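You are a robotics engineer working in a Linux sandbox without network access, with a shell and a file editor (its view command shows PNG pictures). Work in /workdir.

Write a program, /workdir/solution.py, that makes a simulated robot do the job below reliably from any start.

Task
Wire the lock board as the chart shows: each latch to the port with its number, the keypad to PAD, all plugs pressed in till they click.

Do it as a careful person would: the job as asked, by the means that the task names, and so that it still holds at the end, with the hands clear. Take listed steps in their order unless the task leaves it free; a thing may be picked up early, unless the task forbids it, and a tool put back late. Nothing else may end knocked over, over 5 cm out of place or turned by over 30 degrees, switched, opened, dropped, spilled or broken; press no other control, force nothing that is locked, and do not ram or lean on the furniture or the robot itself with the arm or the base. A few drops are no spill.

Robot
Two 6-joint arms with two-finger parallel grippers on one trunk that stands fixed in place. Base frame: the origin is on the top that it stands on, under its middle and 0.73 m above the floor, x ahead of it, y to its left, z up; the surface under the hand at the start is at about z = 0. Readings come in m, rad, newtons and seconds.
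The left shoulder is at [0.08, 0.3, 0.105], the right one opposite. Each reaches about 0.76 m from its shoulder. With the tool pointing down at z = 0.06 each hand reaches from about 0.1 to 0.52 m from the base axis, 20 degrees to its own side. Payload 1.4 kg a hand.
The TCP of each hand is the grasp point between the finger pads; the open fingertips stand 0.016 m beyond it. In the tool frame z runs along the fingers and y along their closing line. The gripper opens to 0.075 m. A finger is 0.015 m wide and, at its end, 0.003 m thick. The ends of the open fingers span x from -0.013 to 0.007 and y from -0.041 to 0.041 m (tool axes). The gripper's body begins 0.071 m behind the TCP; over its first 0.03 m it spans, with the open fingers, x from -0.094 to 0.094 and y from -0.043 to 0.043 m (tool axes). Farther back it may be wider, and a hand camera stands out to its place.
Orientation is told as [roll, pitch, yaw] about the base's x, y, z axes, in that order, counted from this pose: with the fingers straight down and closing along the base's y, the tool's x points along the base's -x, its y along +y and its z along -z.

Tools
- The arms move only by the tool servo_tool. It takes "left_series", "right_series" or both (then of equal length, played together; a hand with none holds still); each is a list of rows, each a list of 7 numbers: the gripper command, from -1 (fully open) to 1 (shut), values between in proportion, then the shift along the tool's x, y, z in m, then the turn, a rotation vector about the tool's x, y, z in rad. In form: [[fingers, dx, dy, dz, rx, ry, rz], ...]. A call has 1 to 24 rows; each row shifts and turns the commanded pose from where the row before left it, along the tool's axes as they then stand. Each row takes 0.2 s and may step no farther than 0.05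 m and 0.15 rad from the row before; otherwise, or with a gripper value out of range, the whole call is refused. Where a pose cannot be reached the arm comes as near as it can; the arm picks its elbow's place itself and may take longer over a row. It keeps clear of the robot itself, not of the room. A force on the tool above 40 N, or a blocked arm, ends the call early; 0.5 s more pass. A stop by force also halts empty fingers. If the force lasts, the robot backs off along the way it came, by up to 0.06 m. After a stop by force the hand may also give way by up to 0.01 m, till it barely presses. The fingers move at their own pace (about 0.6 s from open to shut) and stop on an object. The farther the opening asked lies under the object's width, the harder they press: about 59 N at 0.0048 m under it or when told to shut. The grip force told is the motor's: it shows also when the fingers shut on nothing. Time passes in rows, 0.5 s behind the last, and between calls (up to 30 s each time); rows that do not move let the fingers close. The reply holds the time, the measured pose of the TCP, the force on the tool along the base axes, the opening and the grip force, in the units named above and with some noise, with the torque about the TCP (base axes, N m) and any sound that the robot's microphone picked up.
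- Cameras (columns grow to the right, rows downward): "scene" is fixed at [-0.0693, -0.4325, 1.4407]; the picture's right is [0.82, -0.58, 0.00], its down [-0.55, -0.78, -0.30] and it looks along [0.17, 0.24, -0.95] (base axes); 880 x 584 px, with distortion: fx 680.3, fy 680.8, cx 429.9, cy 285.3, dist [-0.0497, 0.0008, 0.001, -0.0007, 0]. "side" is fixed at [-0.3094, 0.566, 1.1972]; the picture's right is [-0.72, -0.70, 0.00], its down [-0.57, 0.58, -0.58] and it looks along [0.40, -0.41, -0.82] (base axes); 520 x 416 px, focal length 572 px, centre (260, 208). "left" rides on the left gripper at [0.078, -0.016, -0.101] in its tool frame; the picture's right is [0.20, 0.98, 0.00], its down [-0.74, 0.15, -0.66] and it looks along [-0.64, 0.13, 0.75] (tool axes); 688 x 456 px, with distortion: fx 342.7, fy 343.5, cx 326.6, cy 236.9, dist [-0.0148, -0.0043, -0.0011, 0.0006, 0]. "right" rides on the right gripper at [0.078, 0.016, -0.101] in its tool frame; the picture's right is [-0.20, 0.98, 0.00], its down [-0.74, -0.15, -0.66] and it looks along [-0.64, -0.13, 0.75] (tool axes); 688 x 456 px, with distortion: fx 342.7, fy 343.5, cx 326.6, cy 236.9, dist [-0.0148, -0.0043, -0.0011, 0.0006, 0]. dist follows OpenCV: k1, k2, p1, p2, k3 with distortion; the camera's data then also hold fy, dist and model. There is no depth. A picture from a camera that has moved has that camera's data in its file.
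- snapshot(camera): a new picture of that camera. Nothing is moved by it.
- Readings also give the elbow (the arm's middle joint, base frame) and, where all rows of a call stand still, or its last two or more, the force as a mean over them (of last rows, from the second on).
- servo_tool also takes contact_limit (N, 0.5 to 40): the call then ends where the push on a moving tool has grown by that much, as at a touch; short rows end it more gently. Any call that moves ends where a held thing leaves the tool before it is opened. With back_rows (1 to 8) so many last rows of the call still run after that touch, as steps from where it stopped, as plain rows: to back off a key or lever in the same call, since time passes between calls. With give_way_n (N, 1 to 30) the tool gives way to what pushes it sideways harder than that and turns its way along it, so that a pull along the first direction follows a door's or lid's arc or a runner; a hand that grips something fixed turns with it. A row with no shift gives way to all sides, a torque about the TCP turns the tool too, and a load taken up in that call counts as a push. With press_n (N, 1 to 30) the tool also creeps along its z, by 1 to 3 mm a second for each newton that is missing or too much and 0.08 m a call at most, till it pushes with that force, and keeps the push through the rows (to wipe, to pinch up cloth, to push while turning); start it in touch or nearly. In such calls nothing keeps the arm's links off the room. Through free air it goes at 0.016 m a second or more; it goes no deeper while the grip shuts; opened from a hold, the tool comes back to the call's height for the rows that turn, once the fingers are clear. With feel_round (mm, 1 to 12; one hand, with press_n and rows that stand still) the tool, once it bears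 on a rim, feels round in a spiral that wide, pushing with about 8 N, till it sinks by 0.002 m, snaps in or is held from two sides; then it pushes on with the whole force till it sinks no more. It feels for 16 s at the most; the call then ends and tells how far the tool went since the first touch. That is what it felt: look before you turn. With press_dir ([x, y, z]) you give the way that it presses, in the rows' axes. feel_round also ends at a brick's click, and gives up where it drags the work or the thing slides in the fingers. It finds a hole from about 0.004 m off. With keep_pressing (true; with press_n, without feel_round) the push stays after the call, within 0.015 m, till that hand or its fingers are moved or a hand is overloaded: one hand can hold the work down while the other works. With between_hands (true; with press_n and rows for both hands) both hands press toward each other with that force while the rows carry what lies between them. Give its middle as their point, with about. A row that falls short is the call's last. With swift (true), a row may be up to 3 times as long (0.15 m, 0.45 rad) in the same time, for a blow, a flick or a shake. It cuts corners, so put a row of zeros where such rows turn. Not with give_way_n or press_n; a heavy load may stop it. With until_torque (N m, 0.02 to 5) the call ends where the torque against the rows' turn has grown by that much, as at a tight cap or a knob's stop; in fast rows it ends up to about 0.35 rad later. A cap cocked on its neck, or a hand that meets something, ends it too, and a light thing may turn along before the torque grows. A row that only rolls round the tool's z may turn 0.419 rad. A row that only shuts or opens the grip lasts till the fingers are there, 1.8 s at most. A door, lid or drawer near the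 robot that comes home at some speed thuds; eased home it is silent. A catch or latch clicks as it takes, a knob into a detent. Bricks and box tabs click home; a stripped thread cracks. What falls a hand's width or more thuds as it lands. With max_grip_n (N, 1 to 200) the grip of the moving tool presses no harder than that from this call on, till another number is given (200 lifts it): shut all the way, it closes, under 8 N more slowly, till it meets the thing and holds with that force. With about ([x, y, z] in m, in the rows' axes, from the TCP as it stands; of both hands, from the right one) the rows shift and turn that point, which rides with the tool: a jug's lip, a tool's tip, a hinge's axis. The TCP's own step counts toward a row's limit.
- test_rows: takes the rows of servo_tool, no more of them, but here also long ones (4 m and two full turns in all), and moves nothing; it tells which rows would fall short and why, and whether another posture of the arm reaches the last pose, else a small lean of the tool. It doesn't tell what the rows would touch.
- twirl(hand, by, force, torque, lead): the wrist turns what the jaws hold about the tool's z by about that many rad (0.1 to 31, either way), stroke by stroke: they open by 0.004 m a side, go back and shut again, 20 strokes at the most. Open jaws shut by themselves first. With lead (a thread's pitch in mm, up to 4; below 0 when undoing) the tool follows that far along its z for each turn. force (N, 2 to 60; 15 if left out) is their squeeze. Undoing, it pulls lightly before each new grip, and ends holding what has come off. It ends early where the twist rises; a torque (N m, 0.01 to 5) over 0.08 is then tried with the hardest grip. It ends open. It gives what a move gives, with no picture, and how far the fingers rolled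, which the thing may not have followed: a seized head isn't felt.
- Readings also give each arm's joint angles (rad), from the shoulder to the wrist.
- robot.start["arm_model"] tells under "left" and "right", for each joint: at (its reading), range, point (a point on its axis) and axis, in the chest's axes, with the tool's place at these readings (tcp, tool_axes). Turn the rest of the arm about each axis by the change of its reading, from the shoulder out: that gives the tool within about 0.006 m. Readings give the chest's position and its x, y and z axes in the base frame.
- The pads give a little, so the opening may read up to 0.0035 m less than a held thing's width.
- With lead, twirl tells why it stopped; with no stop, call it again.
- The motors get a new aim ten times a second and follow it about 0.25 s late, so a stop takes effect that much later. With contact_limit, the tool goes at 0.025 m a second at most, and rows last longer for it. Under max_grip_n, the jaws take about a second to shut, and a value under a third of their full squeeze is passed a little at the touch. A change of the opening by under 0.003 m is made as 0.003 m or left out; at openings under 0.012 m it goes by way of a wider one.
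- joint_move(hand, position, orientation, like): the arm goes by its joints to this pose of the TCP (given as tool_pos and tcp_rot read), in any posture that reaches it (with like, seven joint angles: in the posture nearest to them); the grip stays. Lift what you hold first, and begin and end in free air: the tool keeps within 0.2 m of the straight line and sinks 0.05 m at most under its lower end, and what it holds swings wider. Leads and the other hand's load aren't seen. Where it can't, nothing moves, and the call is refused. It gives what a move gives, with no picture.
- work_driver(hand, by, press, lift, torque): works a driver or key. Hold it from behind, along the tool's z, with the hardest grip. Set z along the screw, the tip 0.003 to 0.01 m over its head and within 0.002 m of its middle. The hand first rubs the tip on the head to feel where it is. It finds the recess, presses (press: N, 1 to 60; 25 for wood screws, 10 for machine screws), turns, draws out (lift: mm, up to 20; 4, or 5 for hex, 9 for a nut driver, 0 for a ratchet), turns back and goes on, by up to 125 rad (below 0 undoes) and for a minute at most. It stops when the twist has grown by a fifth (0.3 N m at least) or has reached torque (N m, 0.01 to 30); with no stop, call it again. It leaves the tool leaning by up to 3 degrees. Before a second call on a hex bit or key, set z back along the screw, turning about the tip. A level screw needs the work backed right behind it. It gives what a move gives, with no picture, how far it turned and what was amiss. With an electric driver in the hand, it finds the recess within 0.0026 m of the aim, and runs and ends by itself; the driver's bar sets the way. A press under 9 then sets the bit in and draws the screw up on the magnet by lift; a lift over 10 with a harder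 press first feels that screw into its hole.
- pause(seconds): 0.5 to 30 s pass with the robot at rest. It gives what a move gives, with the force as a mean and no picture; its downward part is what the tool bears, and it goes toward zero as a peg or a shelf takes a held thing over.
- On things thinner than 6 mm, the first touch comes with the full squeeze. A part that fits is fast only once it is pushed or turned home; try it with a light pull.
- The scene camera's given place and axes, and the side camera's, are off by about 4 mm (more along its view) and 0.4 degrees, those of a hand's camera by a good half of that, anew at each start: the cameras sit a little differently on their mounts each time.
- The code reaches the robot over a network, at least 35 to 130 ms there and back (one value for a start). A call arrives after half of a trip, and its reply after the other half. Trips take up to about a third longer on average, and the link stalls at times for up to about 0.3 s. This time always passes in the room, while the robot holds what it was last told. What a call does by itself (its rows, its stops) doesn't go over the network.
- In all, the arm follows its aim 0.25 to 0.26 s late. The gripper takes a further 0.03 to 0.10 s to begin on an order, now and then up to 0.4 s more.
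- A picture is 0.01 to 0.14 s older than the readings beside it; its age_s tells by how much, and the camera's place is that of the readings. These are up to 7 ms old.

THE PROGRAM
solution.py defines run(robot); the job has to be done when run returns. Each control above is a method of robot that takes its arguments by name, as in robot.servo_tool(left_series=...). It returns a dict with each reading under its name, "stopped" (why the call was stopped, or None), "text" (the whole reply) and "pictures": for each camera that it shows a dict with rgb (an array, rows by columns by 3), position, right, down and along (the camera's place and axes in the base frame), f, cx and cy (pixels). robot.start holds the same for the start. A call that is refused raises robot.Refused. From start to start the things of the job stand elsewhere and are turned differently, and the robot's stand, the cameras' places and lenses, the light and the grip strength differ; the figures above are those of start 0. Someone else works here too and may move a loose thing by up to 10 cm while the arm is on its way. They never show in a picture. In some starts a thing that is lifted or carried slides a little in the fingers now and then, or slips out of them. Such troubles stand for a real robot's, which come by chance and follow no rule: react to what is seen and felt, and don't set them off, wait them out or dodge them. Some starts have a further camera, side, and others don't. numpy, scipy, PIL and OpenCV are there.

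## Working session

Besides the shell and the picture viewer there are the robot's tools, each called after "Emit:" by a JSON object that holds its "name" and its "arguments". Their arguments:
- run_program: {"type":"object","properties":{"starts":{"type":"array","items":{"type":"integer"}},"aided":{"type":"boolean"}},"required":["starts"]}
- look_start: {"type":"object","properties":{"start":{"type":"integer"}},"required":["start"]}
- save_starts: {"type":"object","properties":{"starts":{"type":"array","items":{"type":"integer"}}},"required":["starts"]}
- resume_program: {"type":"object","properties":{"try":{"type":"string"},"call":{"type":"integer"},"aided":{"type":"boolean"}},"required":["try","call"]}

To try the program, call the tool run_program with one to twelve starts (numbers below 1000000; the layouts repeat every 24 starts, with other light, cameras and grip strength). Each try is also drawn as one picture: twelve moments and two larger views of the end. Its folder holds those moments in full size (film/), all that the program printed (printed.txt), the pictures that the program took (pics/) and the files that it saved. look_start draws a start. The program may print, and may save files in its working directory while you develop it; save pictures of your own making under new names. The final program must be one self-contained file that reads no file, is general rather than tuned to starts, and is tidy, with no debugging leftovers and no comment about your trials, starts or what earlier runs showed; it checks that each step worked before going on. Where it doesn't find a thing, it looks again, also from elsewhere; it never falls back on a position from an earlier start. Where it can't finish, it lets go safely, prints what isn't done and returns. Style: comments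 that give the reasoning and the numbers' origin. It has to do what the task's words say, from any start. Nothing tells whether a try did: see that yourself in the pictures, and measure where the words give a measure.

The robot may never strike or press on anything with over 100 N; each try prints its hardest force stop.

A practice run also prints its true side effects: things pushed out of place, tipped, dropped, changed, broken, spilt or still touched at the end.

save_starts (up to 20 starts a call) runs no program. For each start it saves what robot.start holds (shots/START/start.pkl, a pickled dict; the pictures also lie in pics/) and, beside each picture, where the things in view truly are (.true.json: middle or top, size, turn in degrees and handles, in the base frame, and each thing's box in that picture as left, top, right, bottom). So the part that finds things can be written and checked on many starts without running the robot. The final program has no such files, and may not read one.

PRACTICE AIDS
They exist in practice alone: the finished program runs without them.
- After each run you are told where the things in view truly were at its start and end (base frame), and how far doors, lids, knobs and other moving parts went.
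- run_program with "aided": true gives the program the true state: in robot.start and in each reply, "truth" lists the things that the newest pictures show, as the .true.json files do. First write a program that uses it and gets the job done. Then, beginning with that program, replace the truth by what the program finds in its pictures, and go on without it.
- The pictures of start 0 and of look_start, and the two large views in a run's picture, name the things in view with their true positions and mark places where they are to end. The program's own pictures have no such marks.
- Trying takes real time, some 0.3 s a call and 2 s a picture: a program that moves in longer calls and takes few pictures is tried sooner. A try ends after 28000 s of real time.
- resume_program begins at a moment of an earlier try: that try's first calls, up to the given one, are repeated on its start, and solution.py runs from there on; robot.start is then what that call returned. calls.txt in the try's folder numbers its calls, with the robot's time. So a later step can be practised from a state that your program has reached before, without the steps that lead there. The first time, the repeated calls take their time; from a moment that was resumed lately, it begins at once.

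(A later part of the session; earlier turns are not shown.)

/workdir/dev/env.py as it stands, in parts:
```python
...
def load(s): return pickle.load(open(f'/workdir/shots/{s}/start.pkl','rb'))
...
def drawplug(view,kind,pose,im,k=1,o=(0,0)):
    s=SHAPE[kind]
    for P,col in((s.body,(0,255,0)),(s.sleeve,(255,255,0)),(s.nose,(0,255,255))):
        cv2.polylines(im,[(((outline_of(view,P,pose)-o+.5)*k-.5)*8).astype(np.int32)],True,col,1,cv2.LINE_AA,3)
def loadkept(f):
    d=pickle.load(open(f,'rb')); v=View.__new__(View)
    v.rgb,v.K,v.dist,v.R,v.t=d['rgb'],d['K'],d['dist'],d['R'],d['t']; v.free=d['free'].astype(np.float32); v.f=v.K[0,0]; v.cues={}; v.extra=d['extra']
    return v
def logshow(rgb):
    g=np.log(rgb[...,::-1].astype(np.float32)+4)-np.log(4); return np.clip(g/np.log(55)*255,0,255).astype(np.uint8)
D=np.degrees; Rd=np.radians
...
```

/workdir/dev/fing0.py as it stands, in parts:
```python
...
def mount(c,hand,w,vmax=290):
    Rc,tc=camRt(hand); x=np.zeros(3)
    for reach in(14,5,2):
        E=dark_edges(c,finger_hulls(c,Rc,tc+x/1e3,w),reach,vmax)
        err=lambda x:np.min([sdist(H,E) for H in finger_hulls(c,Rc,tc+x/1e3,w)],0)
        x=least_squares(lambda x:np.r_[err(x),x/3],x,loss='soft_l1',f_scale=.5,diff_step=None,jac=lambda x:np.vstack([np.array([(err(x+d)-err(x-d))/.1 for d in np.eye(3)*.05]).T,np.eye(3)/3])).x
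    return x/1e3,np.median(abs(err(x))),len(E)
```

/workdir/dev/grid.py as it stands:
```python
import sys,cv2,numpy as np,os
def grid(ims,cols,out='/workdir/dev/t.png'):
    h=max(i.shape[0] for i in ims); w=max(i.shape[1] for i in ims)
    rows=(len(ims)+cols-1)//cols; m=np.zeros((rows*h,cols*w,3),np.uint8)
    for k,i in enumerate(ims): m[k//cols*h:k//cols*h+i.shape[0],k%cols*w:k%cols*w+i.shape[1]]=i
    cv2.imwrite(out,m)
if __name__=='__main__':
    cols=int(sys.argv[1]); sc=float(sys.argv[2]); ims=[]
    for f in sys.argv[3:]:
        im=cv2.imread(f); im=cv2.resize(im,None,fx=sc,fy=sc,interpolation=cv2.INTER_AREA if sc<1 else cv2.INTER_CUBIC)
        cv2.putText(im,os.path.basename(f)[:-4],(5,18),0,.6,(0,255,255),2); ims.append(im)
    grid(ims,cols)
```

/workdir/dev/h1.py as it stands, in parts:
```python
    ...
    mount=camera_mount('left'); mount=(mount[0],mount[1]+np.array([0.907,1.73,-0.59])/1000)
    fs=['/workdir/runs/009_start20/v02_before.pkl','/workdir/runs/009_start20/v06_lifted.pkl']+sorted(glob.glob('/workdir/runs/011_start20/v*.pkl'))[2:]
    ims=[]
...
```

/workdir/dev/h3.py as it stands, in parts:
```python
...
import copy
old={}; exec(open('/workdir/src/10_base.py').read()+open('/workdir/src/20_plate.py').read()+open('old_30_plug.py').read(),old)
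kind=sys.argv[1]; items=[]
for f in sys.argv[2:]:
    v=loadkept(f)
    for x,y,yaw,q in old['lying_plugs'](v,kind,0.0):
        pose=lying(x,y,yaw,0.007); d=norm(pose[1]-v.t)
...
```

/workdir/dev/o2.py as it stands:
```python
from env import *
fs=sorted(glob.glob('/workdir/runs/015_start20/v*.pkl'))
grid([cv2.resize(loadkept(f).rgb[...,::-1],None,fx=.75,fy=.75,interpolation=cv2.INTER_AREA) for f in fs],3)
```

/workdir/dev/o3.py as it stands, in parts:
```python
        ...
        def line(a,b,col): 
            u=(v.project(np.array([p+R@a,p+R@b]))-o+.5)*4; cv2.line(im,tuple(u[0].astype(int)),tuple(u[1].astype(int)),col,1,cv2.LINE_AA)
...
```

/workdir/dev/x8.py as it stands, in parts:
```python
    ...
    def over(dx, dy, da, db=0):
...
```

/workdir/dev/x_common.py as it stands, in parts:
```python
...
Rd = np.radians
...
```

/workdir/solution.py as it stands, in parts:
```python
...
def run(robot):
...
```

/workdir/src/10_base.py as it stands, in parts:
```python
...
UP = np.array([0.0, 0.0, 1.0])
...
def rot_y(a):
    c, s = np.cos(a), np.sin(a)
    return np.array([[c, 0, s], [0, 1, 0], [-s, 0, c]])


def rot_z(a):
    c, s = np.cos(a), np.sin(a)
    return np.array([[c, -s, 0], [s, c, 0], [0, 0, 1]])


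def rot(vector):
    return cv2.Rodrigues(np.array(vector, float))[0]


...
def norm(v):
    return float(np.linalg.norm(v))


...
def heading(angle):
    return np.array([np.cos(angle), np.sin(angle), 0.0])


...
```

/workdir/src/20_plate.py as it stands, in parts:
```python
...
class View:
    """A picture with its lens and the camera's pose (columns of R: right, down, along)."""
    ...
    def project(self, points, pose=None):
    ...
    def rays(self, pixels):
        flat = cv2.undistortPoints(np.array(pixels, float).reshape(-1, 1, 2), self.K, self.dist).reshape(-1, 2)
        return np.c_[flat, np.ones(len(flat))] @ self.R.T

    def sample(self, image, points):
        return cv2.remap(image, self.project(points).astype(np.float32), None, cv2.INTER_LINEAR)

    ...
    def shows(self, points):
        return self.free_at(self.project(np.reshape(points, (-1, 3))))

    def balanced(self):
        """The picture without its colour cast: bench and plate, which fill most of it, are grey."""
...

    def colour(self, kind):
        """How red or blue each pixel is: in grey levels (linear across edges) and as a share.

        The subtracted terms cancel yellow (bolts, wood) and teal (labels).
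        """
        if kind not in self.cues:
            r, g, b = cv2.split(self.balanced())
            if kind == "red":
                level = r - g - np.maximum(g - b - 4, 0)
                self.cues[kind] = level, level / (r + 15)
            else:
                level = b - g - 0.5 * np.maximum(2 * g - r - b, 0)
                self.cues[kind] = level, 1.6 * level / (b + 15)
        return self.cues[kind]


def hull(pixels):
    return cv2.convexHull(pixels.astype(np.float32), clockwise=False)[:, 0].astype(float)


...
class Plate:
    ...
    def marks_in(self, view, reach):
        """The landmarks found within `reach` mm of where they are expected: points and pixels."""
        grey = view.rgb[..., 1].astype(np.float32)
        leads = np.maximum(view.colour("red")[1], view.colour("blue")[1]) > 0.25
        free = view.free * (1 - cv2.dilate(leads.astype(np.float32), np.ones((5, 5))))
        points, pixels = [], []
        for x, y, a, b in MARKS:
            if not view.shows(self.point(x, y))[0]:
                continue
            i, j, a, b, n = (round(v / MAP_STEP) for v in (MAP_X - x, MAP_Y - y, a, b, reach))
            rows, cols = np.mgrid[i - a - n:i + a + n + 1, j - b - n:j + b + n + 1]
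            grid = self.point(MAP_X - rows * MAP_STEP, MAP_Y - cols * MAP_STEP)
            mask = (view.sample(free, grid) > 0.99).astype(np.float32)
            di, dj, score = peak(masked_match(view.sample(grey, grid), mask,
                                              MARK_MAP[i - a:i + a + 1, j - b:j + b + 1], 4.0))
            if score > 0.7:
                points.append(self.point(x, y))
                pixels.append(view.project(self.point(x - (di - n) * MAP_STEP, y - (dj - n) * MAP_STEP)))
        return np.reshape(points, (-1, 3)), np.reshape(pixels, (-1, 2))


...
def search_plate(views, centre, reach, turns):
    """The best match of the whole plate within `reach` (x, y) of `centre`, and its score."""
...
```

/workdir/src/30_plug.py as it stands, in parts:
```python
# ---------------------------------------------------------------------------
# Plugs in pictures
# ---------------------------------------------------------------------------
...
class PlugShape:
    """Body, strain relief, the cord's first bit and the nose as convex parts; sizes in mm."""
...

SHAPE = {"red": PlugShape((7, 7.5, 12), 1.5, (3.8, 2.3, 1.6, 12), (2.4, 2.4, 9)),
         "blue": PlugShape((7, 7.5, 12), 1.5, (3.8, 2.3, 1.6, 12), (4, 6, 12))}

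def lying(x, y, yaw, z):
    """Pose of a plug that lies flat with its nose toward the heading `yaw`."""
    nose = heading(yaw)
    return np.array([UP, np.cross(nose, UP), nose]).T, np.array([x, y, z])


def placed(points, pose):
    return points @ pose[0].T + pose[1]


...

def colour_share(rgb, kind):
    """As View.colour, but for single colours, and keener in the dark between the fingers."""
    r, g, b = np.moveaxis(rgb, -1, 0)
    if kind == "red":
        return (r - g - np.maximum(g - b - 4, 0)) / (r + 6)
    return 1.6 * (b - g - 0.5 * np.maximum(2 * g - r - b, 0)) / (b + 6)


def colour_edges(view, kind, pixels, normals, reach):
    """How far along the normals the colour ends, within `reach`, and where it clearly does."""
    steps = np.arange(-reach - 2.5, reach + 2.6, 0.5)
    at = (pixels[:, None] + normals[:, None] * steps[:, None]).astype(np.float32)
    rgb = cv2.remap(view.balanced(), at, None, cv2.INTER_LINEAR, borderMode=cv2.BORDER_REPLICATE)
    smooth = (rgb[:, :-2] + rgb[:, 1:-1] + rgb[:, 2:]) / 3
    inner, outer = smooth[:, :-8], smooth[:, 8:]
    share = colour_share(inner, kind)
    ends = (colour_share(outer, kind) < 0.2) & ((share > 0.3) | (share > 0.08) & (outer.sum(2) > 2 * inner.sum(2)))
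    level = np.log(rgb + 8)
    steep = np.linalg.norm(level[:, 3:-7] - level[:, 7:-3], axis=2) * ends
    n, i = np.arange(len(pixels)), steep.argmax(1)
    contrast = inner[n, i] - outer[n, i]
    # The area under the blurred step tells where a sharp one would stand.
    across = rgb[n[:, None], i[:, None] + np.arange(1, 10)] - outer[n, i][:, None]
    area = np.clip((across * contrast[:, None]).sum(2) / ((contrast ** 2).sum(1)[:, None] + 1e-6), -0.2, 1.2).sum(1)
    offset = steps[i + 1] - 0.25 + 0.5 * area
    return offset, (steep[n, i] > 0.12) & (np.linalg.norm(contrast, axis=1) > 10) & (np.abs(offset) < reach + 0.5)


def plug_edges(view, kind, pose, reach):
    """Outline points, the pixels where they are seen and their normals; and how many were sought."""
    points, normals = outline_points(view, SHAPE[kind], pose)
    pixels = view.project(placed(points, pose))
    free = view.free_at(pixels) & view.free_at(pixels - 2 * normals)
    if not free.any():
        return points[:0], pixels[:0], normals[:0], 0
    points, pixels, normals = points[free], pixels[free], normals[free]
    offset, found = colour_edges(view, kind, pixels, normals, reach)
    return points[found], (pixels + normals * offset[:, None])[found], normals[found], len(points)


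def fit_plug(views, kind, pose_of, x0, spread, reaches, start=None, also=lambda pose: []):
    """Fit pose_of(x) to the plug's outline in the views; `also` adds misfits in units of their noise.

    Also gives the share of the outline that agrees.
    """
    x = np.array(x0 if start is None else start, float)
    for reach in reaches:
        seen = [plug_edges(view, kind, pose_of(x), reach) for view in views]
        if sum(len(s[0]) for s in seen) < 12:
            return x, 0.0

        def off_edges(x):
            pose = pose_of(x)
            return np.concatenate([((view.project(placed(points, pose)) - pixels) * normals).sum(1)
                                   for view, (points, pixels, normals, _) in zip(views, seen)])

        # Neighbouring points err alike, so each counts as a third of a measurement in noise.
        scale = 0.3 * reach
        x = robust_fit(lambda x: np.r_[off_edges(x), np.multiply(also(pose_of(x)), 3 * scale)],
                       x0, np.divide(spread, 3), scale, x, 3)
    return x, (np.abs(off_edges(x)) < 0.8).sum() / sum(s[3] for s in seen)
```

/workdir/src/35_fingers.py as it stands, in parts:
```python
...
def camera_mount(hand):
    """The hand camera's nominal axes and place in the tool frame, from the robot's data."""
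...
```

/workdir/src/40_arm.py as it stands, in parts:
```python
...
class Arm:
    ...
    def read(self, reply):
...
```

View /workdir/dev/t.png

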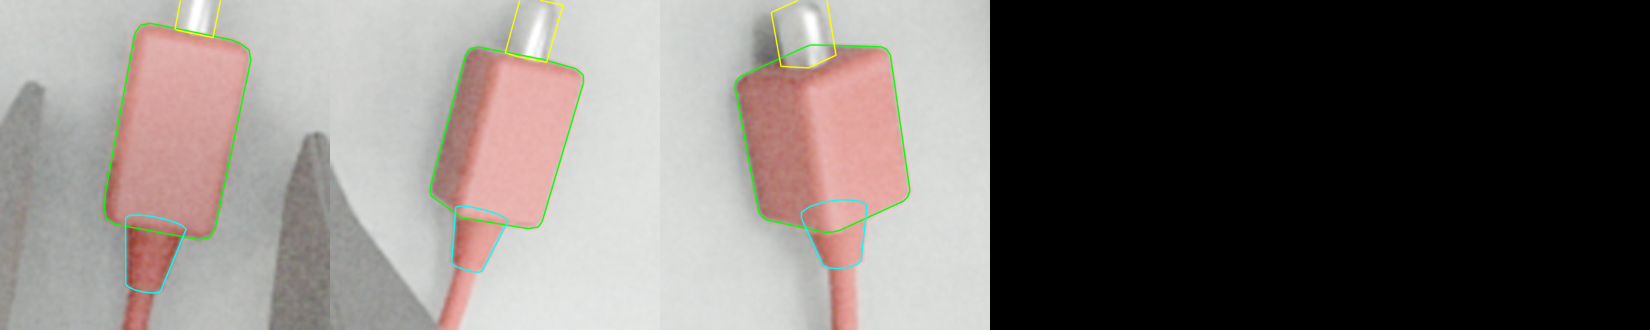

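```bash
cd /workdir; python3 - <<'E'
t=open('src/30_plug.py').read()
t=t.replace('''SHAPE = {"red": PlugShape((7, 7.5, 12), 1.5, (3.8, 2.3, 1.6, 12), (2.4, 2.4, 9)),
         "blue": PlugShape((7, 7.5, 12), 1.5, (3.8, 2.3, 1.6, 12), (4, 6, 12))}''','''SHAPE = {"red": PlugShape((7.05, 7.5, 13.05), 1.8, (4.3, 2.5, 1.8, 9.4), (2.4, 2.4, 9)),
         "blue": PlugShape((7.05, 7.5, 13.05), 1.8, (4.3, 2.5, 1.8, 9.4), (4, 6, 12))}''')
i=t.index('def colour_share'); j=t.index('def colour_edges')
t=t[:i]+t[j:]
t+='''

def cover(view, kind, axes, places):
    """For many poses at once: coloured less uncoloured area under the plug, in square pixels."""
    half, mask = SHAPE[kind].half, view.colour(kind)
    to_camera = np.einsum("nij,ni->nj", axes, view.t - places)
    far = np.linalg.norm(to_camera, axis=1, keepdims=True)
    to_camera /= far
    grid = np.array([[1, a, b] for a in (-0.75, -0.25, 0.25, 0.75) for b in (-0.75, -0.25, 0.25, 0.75)])
    points, areas = [], []
    for k in range(3):                          # the three faces that are turned to the camera
        points.append(np.roll(grid, k, 1) * half * np.where(np.arange(3) == k, np.sign(to_camera), 1)[:, None])
        areas.append(np.abs(to_camera[:, k:k + 1]) * np.full(16, half.prod() / half[k] / 4))
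    # Strain relief and cord count double, the nose against the colour: they tell the ends apart.
    z = np.array([-16, -19, -22, -26, -30, 17, 20]) / 1000
    area = 2 * np.array([22, 19, 16, 13, 13, -8, -8]) * 1e-6
    end_on = np.abs(to_camera[:, 2:])
    side_on = np.sqrt(1 - end_on ** 2)
    points.append(np.broadcast_to(z[:, None] * UP, (len(axes), len(z), 3)))
    areas.append(area * side_on * ((np.abs(z) - half[2]) * side_on > half[0] * end_on))
    world = np.concatenate(points, 1) @ axes.transpose(0, 2, 1) + places[:, None]
    return (view.sample(mask, world) * np.hstack(areas)).sum(1) * (view.f / far[:, 0]) ** 2


def held_pose(x):
    """Pose in the tool frame from place (x, y, z) and the nose's angle toward the camera's side."""
    return rot_y(x[3]), np.asarray(x[:3], float)


def fit_held(view, kind, guess, reach):
    """The plug between the pads, within `reach` (m, m, rad) of the guess; the view is in tool axes."""
    grid = np.array([guess + [a * reach[0], 0, b * reach[1], c * reach[2]] for a in np.linspace(-1, 1, 11)
                     for b in np.linspace(-1, 1, 11) for c in np.linspace(-1, 1, 13)])
    score = cover(view, kind, Rotation.from_euler("y", grid[:, 3]).as_matrix(), grid[:, :3])
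    angles = grid[:13, 3]
    fits = []
    for k in np.argsort(-score.reshape(-1, 13).max(0))[:3]:
        start = grid[k::13][score[k::13].argmax()]
        fits.append(fit_plug([view], kind, held_pose, guess * [1, 0, 1, 1], [reach[0], 0.0006, reach[1], reach[2]],
                             (4, 2.5, 1.5), start))
    return max(fits, key=lambda fit: fit[1])
'''
open('src/30_plug.py','w').write(t)
t=open('src/20_plate.py').read()
i=t.index('    def colour(self, kind):'); j=t.index('def hull(')
t=t[:i]+'''    def colour(self, kind):
        """+1 on red or blue, -1 off it, 0 where the hand hides the room."""
        if kind not in self.cues:
            share = colour_share(cv2.GaussianBlur(self.balanced(), (0, 0), 0.6), kind)
            self.cues[kind] = np.clip((share - 0.25) / 0.1, -1, 1)
        return np.where(self.free > 0, self.cues[kind], np.maximum(self.cues[kind], 0))


def colour_share(rgb, kind):
    """How red or blue a colour is, whatever the light; the last terms cancel yellow and teal."""
    r, g, b = np.moveaxis(rgb, -1, 0)
    if kind == "red":
        return (r - g - np.maximum(g - b - 4, 0)) / (r + 7)
    return 1.6 * (b - g - 0.5 * np.maximum(2 * g - r - b, 0)) / (b + 7)


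'''+t[j:]
t=t.replace('np.maximum(view.colour("red")[1], view.colour("blue")[1]) > 0.25','np.maximum(view.colour("red"), view.colour("blue")) > 0.2')
open('src/20_plate.py','w').write(t)
E
cd dev; cat > h4.py <<'E'
from env import *
import copy
st=pickle.load(open('/workdir/runs/011_start20/s3.pkl','rb')); mount=st['arm']['mount']
fs=glob.glob('/workdir/runs/009_start20/v*shut.pkl')+glob.glob('/workdir/runs/009_start20/v*lifted.pkl')+sorted(glob.glob('/workdir/runs/011_start20/v*.pkl'))+sorted(glob.glob('/workdir/runs/012_start20/v*.pkl'))+sorted(glob.glob('/workdir/runs/014_start20/v*over.pkl'))
ims=[]; g=np.array([0,0,0.012,Rd(65)])
for f in fs:
    v=loadkept(f); v.R,v.t=mount; t0=time.time()
    g,q=fit_held(v,'red',g,(0.006,0.006,0.45))
    tip=placed(np.array([0,0,SHAPE['red'].tip]),held_pose(g))
    print(f[14:17],f[-14:-4],(g[:3]*1000).round(1),round(D(g[3]),1),round(q,2),'tip',(tip*1000).round(1),round(time.time()-t0,2))
    o=np.array([280,150]); im=cv2.resize(logshow(v.rgb[150:270,280:370]),None,fx=3,fy=3,interpolation=cv2.INTER_CUBIC)
    drawplug(v,'red',held_pose(g),im,3,o)
    for e in plug_edges(v,'red',held_pose(g),1.5)[1]: im[int((e[1]-o[1]+.5)*3)%360,int((e[0]-o[0]+.5)*3)%270]=(255,0,255)
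    ims.append(im)
grid(ims[:18],6)
E
python3 h4.py
```

```text
009 0/v04_shut [ 2.1  0.5 15.2] 68.3 0.87 tip [22.6  0.5 23.3] 0.06
009 v06_lifted [ 2.4  0.5 15.1] 67.5 0.97 tip [22.7  0.5 23.6] 0.05
011 0/v01_wall [ 1.7  0.7 16.1] 69.8 0.89 tip [22.3  0.7 23.8] 0.05
011 /v03_pivot [ 1.   0.8 16.9] 69.1 0.91 tip [21.6  0.8 24.8] 0.05
011 /v05_pivot [ 1.4  0.7 16.6] 67.1 0.86 tip [21.7  0.7 25.1] 0.05
011 /v07_pivot [ 1.8  0.6 16.3] 64.6 0.84 tip [21.8  0.6 25.8] 0.08
011 /v09_pivot [ 2.1  0.4 13.9] 62.7 0.78 tip [21.7  0.4 24. ] 0.06
011 /v11_pivot [-4.2  0.2 19.2] 25.6 0.93 tip [ 5.3  0.2 39.1] 0.05
011 /v13_pivot [-5.9  0.3 19.7] 18.6 0.96 tip [ 1.2  0.3 40.6] 0.05
011 /v15_pivot [-6.4  0.3 19.9] 15.9 0.93 tip [-0.4  0.3 41.1] 0.05
011 /v17_pivot [-6.   0.2 19.3] 15.6 0.86 tip [-0.   0.2 40.6] 0.05
011 /v19_pivot [-6.4  0.3 19.9] 15.9 0.87 tip [-0.4  0.3 41.1] 0.05
012 0/v01_over [-5.7  0.2 18.7] 14.9 0.57 tip [-0.1  0.2 40.1] 0.05
012 0/v02_over [-5.9  0.3 18.9] 15.1 0.56 tip [-0.1  0.3 40.2] 0.05
012 0/v03_over [-6.   0.2 19.2] 15.0 0.74 tip [-0.3  0.2 40.5] 0.04
012 0/v04_over [-6.   0.2 19.3] 15.0 0.74 tip [-0.3  0.2 40.6] 0.05
014 0/v01_over [-6.2  0.2 19.5] 15.1 0.98 tip [-0.5  0.2 40.8] 0.05
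```

View /workdir/dev/t.png

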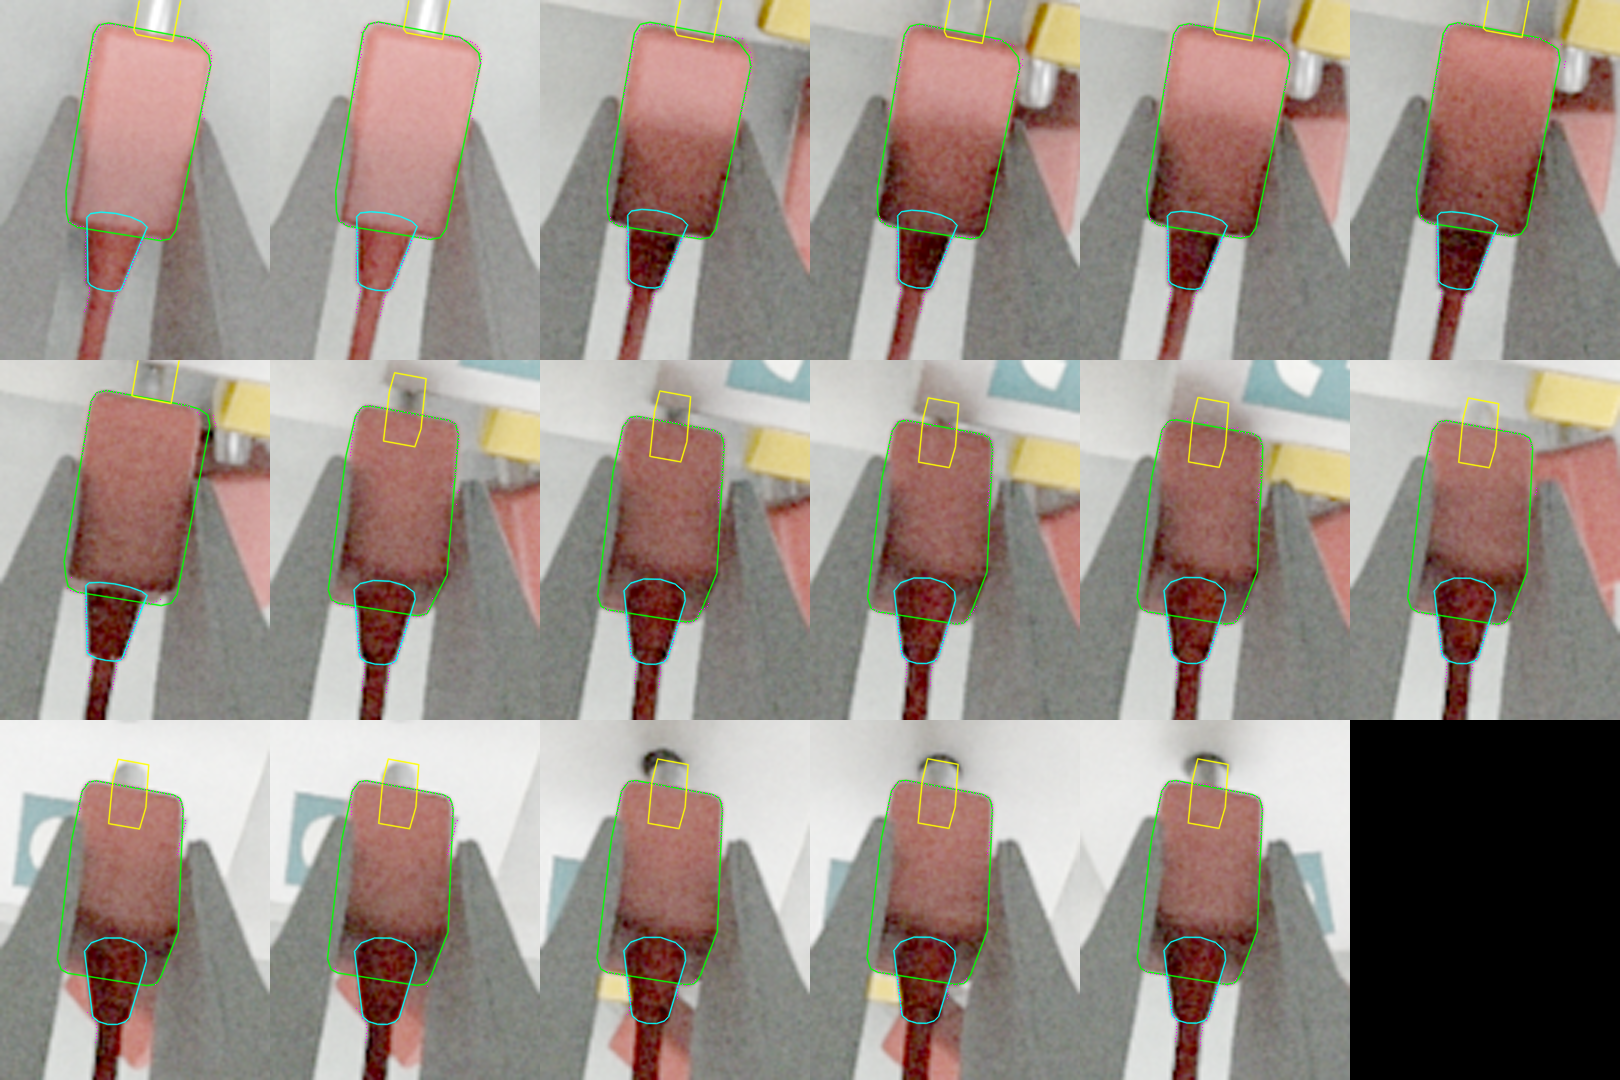

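```bash
cd /workdir/dev; cat > h5.py <<'E'
from env import *
import re
src=open('/workdir/src/30_plug.py').read()
def variant(gamma):
    t=src.replace("contrast = inner[n, i] - outer[n, i]",f"rgb=255*(rgb/255)**{gamma}; inner=255*(inner/255)**{gamma}; outer=255*(outer/255)**{gamma}; contrast = inner[n, i] - outer[n, i]").replace("axis=1) > 10)","axis=1) > 2)")
    exec(t,globals())
for gamma in (1.0,2.2):
  variant(gamma); print('gamma',gamma)
  for f in sorted(glob.glob('/workdir/runs/015_start20/v*.pkl')):
    v=loadkept(f); e=v.extra['error']
    for t in v.extra['truth']:
        if t['name']!='red plug' or t['tilt']<85: continue
        yaw=Rd(t['yaw']-90); c=np.array(t['centre'])+e[8:11]*[1,1,0]+0.0005*heading(yaw)
        pose=lying(c[0],c[1],yaw,0.007)
        if not v.shows(placed(SHAPE['red'].body,pose)).all(): continue
        mv=lambda x:(rot(x[3:])@pose[0],pose[1]+x[:3])
        x,q=fit_plug([v],'red',mv,np.zeros(6),[.03,.03,.03,.01,.01,.3],(6,4,2,1.5,1.5))
        ray=(pose[1]-v.t); d=norm(ray); ray/=d
        print(f[-9:],round(d*1000),'depth err',round(x[2]/ray[2]*1000,1),round(x[2]/ray[2]/d*100,1),'%',(x[:3]-ray*x[2]/ray[2])*1000,round(q,2))
  st=pickle.load(open('/workdir/runs/011_start20/s3.pkl','rb')); mount=st['arm']['mount']
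  for f,g in (('009_start20/v04_shut',[0,0,.012,1.13]),('009_start20/v06_lifted',[0,0,.012,1.13]),('011_start20/v01_wall',[0,0,.012,1.13]),('014_start20/v01_over',[-.004,0,.017,.28])):
    v=loadkept('/workdir/runs/'+f+'.pkl'); v.R,v.t=mount
    g,q=fit_held(v,'red',np.array(g),(0.006,0.006,0.45)); print(f,(g[:3]*1000).round(1),round(D(g[3]),1),round(q,2))
print(mount[1]-camera_mount('left')[1])
E
python3 h5.py; cat ../runs/009_start20/printed.txt | cut -c1-200 | head -30
```

```text
gamma 1.0
v01_B.pkl 365 depth err 10.6 2.9 % [ 0.3046 -0.2517  0.    ] 1.0
v01_B.pkl 352 depth err 9.8 2.8 % [-0.0212 -0.2888  0.    ] 0.98
v02_B.pkl 394 depth err 9.3 2.4 % [0.3677 1.1893 0.    ] 1.0
v02_B.pkl 375 depth err 6.8 1.8 % [0.1892 1.2217 0.    ] 1.0
v03_B.pkl 321 depth err 5.8 1.8 % [0.1947 1.3468 0.    ] 0.99
v03_B.pkl 314 depth err 8.5 2.7 % [-0.1644  1.3301  0.    ] 1.0
v04_B.pkl 258 depth err 5.2 2.0 % [-0.2979  1.6546  0.    ] 0.99
v04_B.pkl 285 depth err 7.8 2.7 % [-0.184   0.7886  0.    ] 0.99
v05_B.pkl 320 depth err 4.7 1.5 % [1.0459 2.453  0.    ] 0.99
v05_B.pkl 313 depth err 9.4 3.0 % [0.7604 2.5033 0.    ] 1.0
v06_B.pkl 443 depth err 12.5 2.8 % [1.9976 2.0995 0.    ] 0.98
v06_B.pkl 417 depth err 9.5 2.3 % [1.8408 2.1065 0.    ] 0.99
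009_start20/v04_shut [ 2.1  0.6 15.2] 68.2 0.85
009_start20/v06_lifted [ 2.3  0.5 15.1] 67.5 0.97
011_start20/v01_wall [ 1.8  0.7 15.9] 69.6 0.89
014_start20/v01_over [-6.1  0.2 19.4] 14.9 0.98
gamma 2.2
v01_B.pkl 365 depth err 6.4 1.8 % [ 0.4067 -0.5025  0.    ] 1.0
v01_B.pkl 352 depth err 5.3 1.5 % [ 0.0294 -0.4926  0.    ] 0.95
v02_B.pkl 394 depth err 4.5 1.1 % [0.516  0.9808 0.    ] 1.0
v02_B.pkl 375 depth err 2.2 0.6 % [0.3358 0.9498 0.    ] 0.99
v03_B.pkl 321 depth err 3.1 1.0 % [0.3104 1.1247 0.    ] 0.99
v03_B.pkl 314 depth err 8.3 2.6 % [-0.0776  1.0707 -0.    ] 0.96
v04_B.pkl 258 depth err 3.1 1.2 % [-0.3993  1.6345  0.    ] 0.96
v04_B.pkl 285 depth err 4.6 1.6 % [-0.2746  0.7639  0.    ] 0.98
v05_B.pkl 320 depth err 2.7 0.8 % [1.1465 2.2303 0.    ] 0.99
v05_B.pkl 313 depth err 8.8 2.8 % [0.8182 2.2798 0.    ] 0.98
v06_B.pkl 443 depth err 6.0 1.3 % [2.1482 1.9325 0.    ] 1.0
v06_B.pkl 417 depth err 5.1 1.2 % [2.0289 1.8828 0.    ] 1.0
009_start20/v04_shut [ 2.2  0.5 15.1] 66.0 0.61
009_start20/v06_lifted [ 3.3  0.3 13.8] 66.3 0.98
011_start20/v01_wall [ 2.9  0.4 14.4] 67.1 0.9
014_start20/v01_over [-5.1  0.  17.9] 14.9 0.98
[ 0.0009  0.0017 -0.0006]
  plug [315.5737 273.8353] -66.8818541460207 0.8045977011494253
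  plug [418.178  284.0181] -103.45849557566743 0.7325581395348837
  plug [465.0592 270.0749] -103.62040550212213 0.925
False
[near] t=29.6 p=[468.0172 279.5761  18.6434] facing=-103.5 z=[-0.0943 -0.4111 -0.9067] F=[-3.1 -0.8 -1. ] open=0.035 grip=0.0 stop=None
[0.4672 0.2788 0.0194]
[up 0.002] t=30.5 p=[466.4965 277.5823  17.5386] facing=-103.7 z=[-0.1004 -0.4114 -0.9059] F=[6.  2.2 1.8] open=0.035 grip=0.1 stop=None
[0.4672 0.2788 0.0174]
[up 0.0] t=31.3 p=[466.8025 279.3839  17.3376] facing=-103.5 z=[-0.0987 -0.4118 -0.9059] F=[-4.8 -2.3  0.7] open=0.035 grip=0.5 stop=None
[0.4672 0.2788 0.0154]
[up -0.002] t=32.2 p=[467.4033 278.0735  17.2406] facing=-103.7 z=[-0.0964 -0.4125 -0.9059] F=[7.9 2.2 4.5] open=0.035 grip=0.0 stop=None
[0.4672 0.2788 0.0134]
[up -0.004] t=33.1 p=[466.4829 277.3718  16.9317] facing=-103.6 z=[-0.0972 -0.4169 -0.9037] F=[-3.3  0.1  4.4] open=0.035 grip=0.0 stop=None
[0.4672 0.2788 0.0114]
expected [0.0023 0.0127 1.1345]
  held x=1.7 z=17.0 y=0.4 angle=73.8 quality=0.90
[shut] t=35.1 p=[466.2691 277.4705  17.5079] facing=-103.6 z=[-0.1056 -0.4185 -0.902 ] F=[-4.5 -1.5  0.7] open=0.0139 grip=53.4 stop=None
  held x=3.4 z=13.3 y=0.4 angle=77.4 quality=0.34
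[lifted] t=36.3 p=[466.1334 278.098   59.6894] facing=-103.7 z=[-0.1075 -0.4096 -0.9059] F=[ 0.8  0.4 -2.6] open=0.0139 grip=52.5 stop=None
  held x=3.8 z=12.1 y=0.4 angle=40.4 quality=0.45
marks 4
  held x=1.4 z=16.7 y=0.6 angle=78.3 quality=0.42
[at wall] t=38.3 p=[393.3704 177.8689  73.7596] facing=-90.5 z=[-0.0001  0.1761 -0.9844] F=[ 1.   0.2 -1.6] open=0.0139 grip=52.7 stop=None
```

```bash
cd /workdir; python3 - <<'E'
t=open('src/30_plug.py').read()
old=t[t.index("    contrast = inner[n, i] - outer[n, i]"):t.index("def plug_edges")]
new='''    inner, outer = inner[n, i], outer[n, i]
    # The area under the blurred step tells where a sharp one would stand; blur mixes light,
    # which is the grey level to the power 2.2.
    contrast = inner ** 2.2 - outer ** 2.2
    across = rgb[n[:, None], i[:, None] + np.arange(1, 10)] ** 2.2 - outer[:, None] ** 2.2
    area = np.clip((across * contrast[:, None]).sum(2) / ((contrast ** 2).sum(1)[:, None] + 1), -0.2, 1.2).sum(1)
    offset = steps[i + 1] - 0.25 + 0.5 * area
    return offset, (steep[n, i] > 0.12) & (np.linalg.norm(inner - outer, axis=1) > 10) & (np.abs(offset) < reach + 0.5)


'''
open('src/30_plug.py','w').write(t.replace(old,new))
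E
cd dev; python3 - <<'E'
t=open('h3.py').read()
t=t.replace("open('/workdir/src/20_plate.py').read()","open('/workdir/runs/019_start3/solution.py').read().split('def run(')[0]").replace("+open('old_30_plug.py').read()","")
t=t.replace("old['lying_plugs'](v,kind,0.0)","old['lying_plugs'](oldview(v),kind,0.0)").replace("kind=sys.argv[1]","""def oldview(v):
    o=old['View'].__new__(old['View']); o.__dict__.update(v.__dict__); o.cues={}; return o
kind=sys.argv[1]""")
open('h3.py','w').write(t)
E
python3 h3.py blue ../runs/019*/v*blue.pkl | tail -1;  python3 h3.py red ../runs/008*/v*plug.pkl ../runs/009*/v0[12]*.pkl ../runs/015*/v*.pkl ../runs/019*/v*blue.pkl | tail -1
```

```text
[ 7.1302 13.1786  1.762   4.3487  2.5029  1.7556  9.5188] 0.15630216821341492 [0.0599 0.0412 0.0755 0.0452 0.0398 0.0226 0.1097]
[ 7.1619 13.1047  1.5678  4.3986  2.6372  1.8241  9.4735] 0.15876239236342826 [0.1503 0.1021 0.1689 0.1127 0.0987 0.0628 0.2368]
```

```bash
cd /workdir; python3 - <<'E'
t=open('src/30_plug.py').read()
t=t.replace("PlugShape((7.05, 7.5, 13.05), 1.8, (4.3, 2.5, 1.8, 9.4),","PlugShape((7.0, 7.4, 13.0), 1.7, (4.3, 2.5, 1.75, 9.4),")
t=t.replace("return x, (np.abs(off_edges(x)) < 0.8).sum() / sum(s[3] for s in seen)","return x, np.exp(-0.5 * (off_edges(x) / 0.7) ** 2).sum() / sum(s[3] for s in seen)")
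t+='''

def attitudes():
    """Axes for every way a plug may stand, nose down first; its body is all but square."""
    return np.array([rot_z(2 * np.pi * k / n) @ rot_y(np.pi - np.radians(tilt)) @ rot_z(np.radians(roll))
                     for tilt, n in ((0, 1), (18, 6), (36, 12), (54, 16), (72, 20), (90, 24), (112, 16))
                     for k in range(n) for roll in (0, 30, 60)])


ATTITUDES = attitudes()
FLAT = np.array([lying(0, 0, yaw, 0)[0] for yaw in np.arange(32) * np.pi / 16])


class Plug:
    """A plug as seen: its pose, the share of its outline that agreed, and from how far."""

    def __init__(self, kind, pose, quality, far):
        self.kind, self.axes, self.place, self.quality, self.far = kind, pose[0], pose[1], quality, far
        self.pose, self.nose = pose, pose[0][:, 2]
        self.flat = abs(self.nose[2]) < 0.15


def refine_plug(views, kind, pose, flat=False):
    """The plug near a guessed pose. One that lies flat can only turn about the vertical."""
    ray = pose[1] - views[-1].t
    far = norm(ray)
    frame = np.linalg.svd(ray[None])[2].T

    def pose_of(x):
        return rot(x[3:]) @ pose[0], pose[1] + frame @ x[:3]

    lean = 0.03 if flat else 0.7
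    x, quality = fit_plug(views, kind, pose_of, np.zeros(6), [0.1 * far, 0.02, 0.02, lean, lean, 0.7], (4, 2.5, 1.5))
    # A plug that is largely hidden fits too easily.
    shown = views[-1].shows(placed(SHAPE[kind].body, pose_of(x))).mean()
    return Plug(kind, pose_of(x), quality * min(1.0, shown / 0.7), far)


def plug_at(view, kind, place):
    """The plug that best explains the coloured patch round the line of sight to `place`."""
    shifts = np.array([[a, b] for a in (-1, 0, 1) for b in (-1, 0, 1)]) @ view.R[:, :2].T * 0.003
    best = None
    for axes in (FLAT, ATTITUDES):
        score = cover(view, kind, np.repeat(axes, 9, 0), place + np.tile(shifts, (len(axes), 1))).reshape(-1, 9)
        left = score.max(1)
        for _ in range(1 if axes is FLAT else 4):
            k = left.argmax()
            plug = refine_plug([view], kind, (axes[k], place + shifts[score[k].argmax()]), axes is FLAT)
            # Lying flat is by far the likeliest, so another attitude must fit clearly better.
            if best is None or plug.quality > best.quality + 0.05 * best.flat:
                best = plug
            left[axes[:, :, 2] @ axes[k, :, 2] > 0.93] = -np.inf
        if best.quality > 0.82:
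            break
    return best


def plugs_in(view, kind, wanted=lambda place: True, level=0.012):
    """The plugs in a picture, sought where the colour is as thick as one at about that level."""
    depth = cv2.distanceTransform((view.colour(kind) > 0.2).astype(np.uint8), cv2.DIST_L2, 5)
    rows, cols = np.nonzero((depth >= cv2.dilate(depth, np.ones((7, 7)))) & (depth > 2.5))
    tried, found = [], []
    for k in np.argsort(-depth[rows, cols]):
        ray = view.rays([cols[k], rows[k]])[0]
        far = (level - view.t[2]) / min(ray[2], -1e-6)
        place = view.t + far * ray
        # A body is 5 to 10 mm from its middle to its outline, a cord 2 mm.
        if (ray[2] > -0.3 or not 0.0045 < depth[rows[k], cols[k]] * far / view.f < 0.015 or not wanted(place)
                or any(norm(place - other) < 0.012 for other in tried)):
            continue
        tried.append(place)
        plug = plug_at(view, kind, place)
        if plug.quality > 0.4:
            found.append(plug)
    found.sort(key=lambda plug: -plug.quality)
    return [plug for k, plug in enumerate(found) if all(norm(plug.place - o.place) > 0.012 for o in found[:k])]
'''
open('src/30_plug.py','w').write(t)
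E
cd dev; cat > h6.py <<'E'
from env import *
ims=[]
for f in sorted(glob.glob('/workdir/runs/015_start20/v*.pkl')):
    v=loadkept(f); e=v.extra['error']; t0=time.time()
    P=plugs_in(v,'red'); print(f[-9:],round(time.time()-t0,2))
    T=[t for t in v.extra['truth'] if t['name']=='red plug']
    for p in P:
        c=p.place-0.0005*p.nose-e[8:11]*[1,1,0]; t=min(T,key=lambda t:norm(c-t['centre']))
        print('  ',(p.place*1000).round(),'err',((c-t['centre'])*1000).round(1),'tilt',round(D(np.arccos(-p.nose[2]))),t['tilt'],'head',round(D(np.arctan2(p.nose[1],p.nose[0]))),t['yaw']-90,'q',round(p.quality,2),round(p.far,2))
        if t['tilt']<80:
            c=v.project(p.place).round().astype(int); o=c-35; pad=cv2.copyMakeBorder(v.rgb,60,60,60,60,0)
            im=cv2.resize(logshow(pad[o[1]+60:o[1]+130,o[0]+60:o[0]+130]),None,fx=3.5,fy=3.5,interpolation=cv2.INTER_CUBIC); drawplug(v,'red',p.pose,im,3.5,o); ims.append(im)
grid(ims,6)
E
python3 h6.py
```

```text
v01_B.pkl 0.29
   [134. 230.   5.] err [-1.7  2.6 -2.1] tilt 90 90 head -79 -78.0 q 0.97 0.36
   [366. 183.  15.] err [ 0.2  4.  -3.8] tilt 37 37 head 7 -96.0 q 0.95 0.29
   [182. 239.   6.] err [-1.   1.7 -1.4] tilt 90 90 head -79 -78.0 q 0.94 0.35
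   [373.  97.  38.] err [-2.8 -6.2  6.3] tilt 9 2 head 53 -113.0 q 0.91 0.24
v02_B.pkl 0.19
   [135. 229.   6.] err [-0.7  2.1 -1.4] tilt 90 90 head -78 -78.0 q 0.96 0.39
   [182. 238.   7.] err [ 0.1  1.2 -0.3] tilt 90 90 head -78 -78.0 q 0.94 0.37
   [375. 100.  39.] err [-0.3 -2.1  7.8] tilt 5 2 head 49 -113.0 q 0.93 0.27
   [367. 177.  19.] err [-0.7 -0.6  0.8] tilt 34 34 head 13 -98.0 q 0.81 0.3
v03_B.pkl 0.23
   [135. 229.   6.] err [-0.3  2.  -1.2] tilt 90 90 head -78 -78.0 q 0.94 0.32
   [275. 255.   6.] err [-0.7  1.7 -0.8] tilt 90 90 head -68 -68.0 q 0.93 0.32
   [181. 242.   2.] err [-1.5  5.  -5. ] tilt 90 90 head -78 -78.0 q 0.93 0.31
   [377. 104.  28.] err [ 1.   1.8 -3.4] tilt 1 2 head -113 -113.0 q 0.9 0.28
   [365. 184.  14.] err [ 0.9  3.9 -4.4] tilt 124 40 head -90 -90.0 q 0.84 0.3
v04_B.pkl 0.61
   [275. 255.   6.] err [ 0.3  2.3 -1.5] tilt 90 90 head -68 -68.0 q 0.93 0.25
   [320. 274.   5.] err [ 1.3  2.  -2.2] tilt 90 90 head -68 -68.0 q 0.93 0.28
   [382. 102.  25.] err [ 6.3 -0.2 -6.7] tilt 5 2 head 175 -113.0 q 0.9 0.31
   [381. 177.   5.] err [ 16.4   4.2 -13.8] tilt 31 51 head 45 -114.0 q 0.82 0.29
   [547.  67.   3.] err [170.8 -34.9 -29.5] tilt 90 2 head -15 -113.0 q 0.57 0.41
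   [472.  92.   2.] err [ 96.6  -9.9 -30.2] tilt 90 2 head 155 -113.0 q 0.4 0.37
v05_B.pkl 0.29
   [135. 229.   6.] err [ 0.8  2.8 -0.7] tilt 90 90 head -78 -78.0 q 0.95 0.32
   [181. 242.   2.] err [-0.6  6.2 -4.9] tilt 90 90 head -78 -78.0 q 0.93 0.31
   [275. 254.   7.] err [ 0.3  2.2 -0.2] tilt 90 90 head -68 -68.0 q 0.93 0.32
   [377. 104.  28.] err [ 1.9  2.6 -3.1] tilt 1 2 head -119 -113.0 q 0.91 0.28
v06_B.pkl 0.1
   [181. 240.   5.] err [ 0.2  3.5 -1.6] tilt 90 90 head -78 -78.0 q 0.98 0.41
   [134. 230.   6.] err [ 0.1  3.3 -1.5] tilt 90 90 head -78 -78.0 q 0.96 0.44
```

View /workdir/dev/t.png

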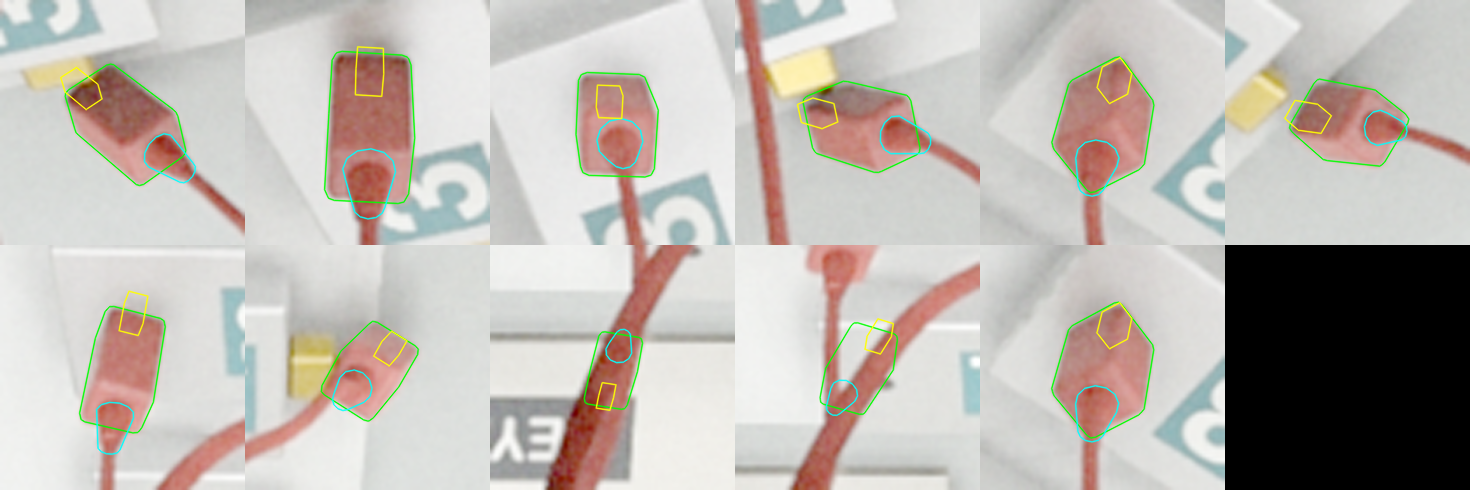

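```bash
cd /workdir/dev; cat > o6.py <<'E'
from env import *
ims=[]
for s in (0,):
    st=load(s)
    for c in ('scene','side'):
        if c in st['pictures']:
            im=st['pictures'][c]['rgb'][...,::-1].copy()
            k=2 if c=='side' else 1
            im=cv2.resize(im,None,fx=k,fy=k,interpolation=cv2.INTER_CUBIC)[:584,:900]
            for x in range(0,900,100*k//k): cv2.line(im,(x,0),(x,6),(0,0,255)); cv2.putText(im,str(x//k),(x,16),0,.4,(0,0,255))
            for y in range(0,584,100): cv2.line(im,(0,y),(6,y),(0,0,255)); cv2.putText(im,str(y//k),(8,y+4),0,.4,(0,0,255))
            ims.append(im)
grid(ims,2)
print([s for s in range(24) if 'side' in load(s)['pictures']])
E
python3 o6.py
```

```text
[0, 1, 2, 3, 4, 5, 6, 7, 8, 9, 10, 11, 12, 13, 14, 15, 16, 17, 18, 19, 20, 21, 22, 23]
```

View /workdir/dev/t.png

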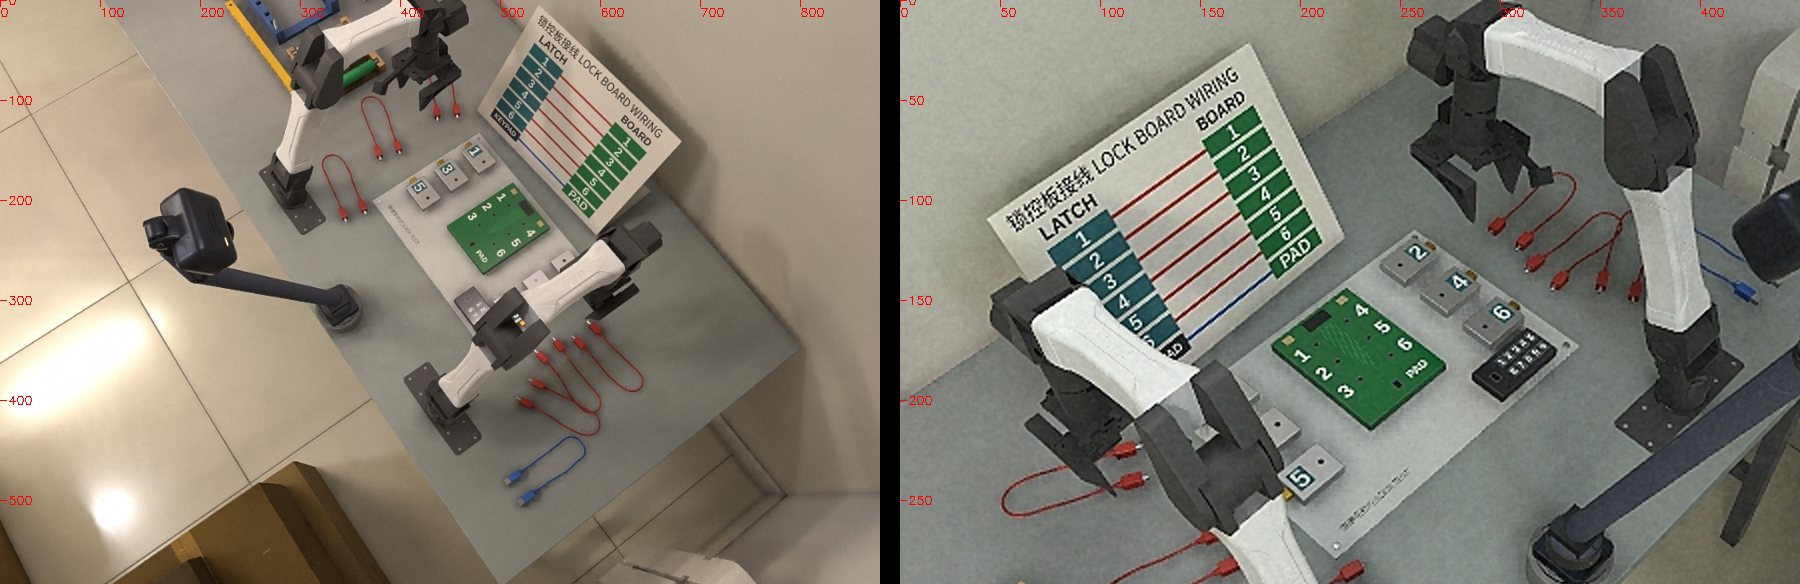

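```bash
cd /workdir/dev; cat > o7.py <<'E'
from env import *
st=load(0); A,B=View(st['pictures']['scene']),View(st['pictures']['side'])
def tri(a,b):
    M=np.zeros((3,3)); r=np.zeros(3)
    for v,p in((A,a),(B,b)):
        d=v.rays(p)[0]; d/=norm(d); P=np.eye(3)-np.outer(d,d); M+=P; r+=P@v.t
    return np.linalg.solve(M,r)
S=lambda x,y:((x-900)/2,y/2)
print('TL',tri((540,6),S(987,218)),'TR',tri((681,142),S(1249,44)),'BR',tri((591,234),S(1344,238)))
d=A.rays((478,112))[0]; print('BL',A.t-d*A.t[2]/d[2])
print(search_plate([A,B],(0.4,0.1),(0.1,0.25),[0.0])[0].origin)
for s in range(24): print(s,load(s)['pictures']['scene']['position'],end='; ')
E
python3 o7.py
```

```text
TL [0.6927 0.2388 0.2651] TR [ 0.7188 -0.1752  0.2661] BR [ 0.5595 -0.1784  0.0205]
BL [0.5396 0.226  0.    ]
[ 0.4111 -0.0467  0.018 ]
0 [-0.0693 -0.4325  1.4407]; 1 [-0.0613  1.5588  1.2   ]; 2 [0.593  0.9544 0.709 ]; 3 [-0.009   0.9581  0.8006]; 4 [0.2928 0.9656 0.7576]; 5 [-0.4903  1.3756  1.2285]; 6 [ 0.1274 -0.4589  0.9141]; 7 [0.1812 0.8757 0.9112]; 8 [0.5834 0.9205 0.7198]; 9 [-0.0957  1.0083  1.2123]; 10 [-0.3533  0.7205  1.0232]; 11 [0.6554 0.5506 0.7153]; 12 [0.3799 1.1275 1.0636]; 13 [ 0.0439 -0.4103  0.9391]; 14 [-0.1067 -0.5355  0.78  ]; 15 [-0.4198  0.9503  1.062 ]; 16 [-0.2763  0.5851  1.2105]; 17 [0.6457 0.7182 0.9054]; 18 [-0.2676 -0.7629  1.1329]; 19 [-0.0316  0.098   1.4923]; 20 [ 0.2871 -0.6229  1.4285]; 21 [0.6047 0.9684 0.7292]; 22 [-0.0567 -0.4745  0.8717]; 23 [-0.6308  0.8836  1.5417]; 
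```

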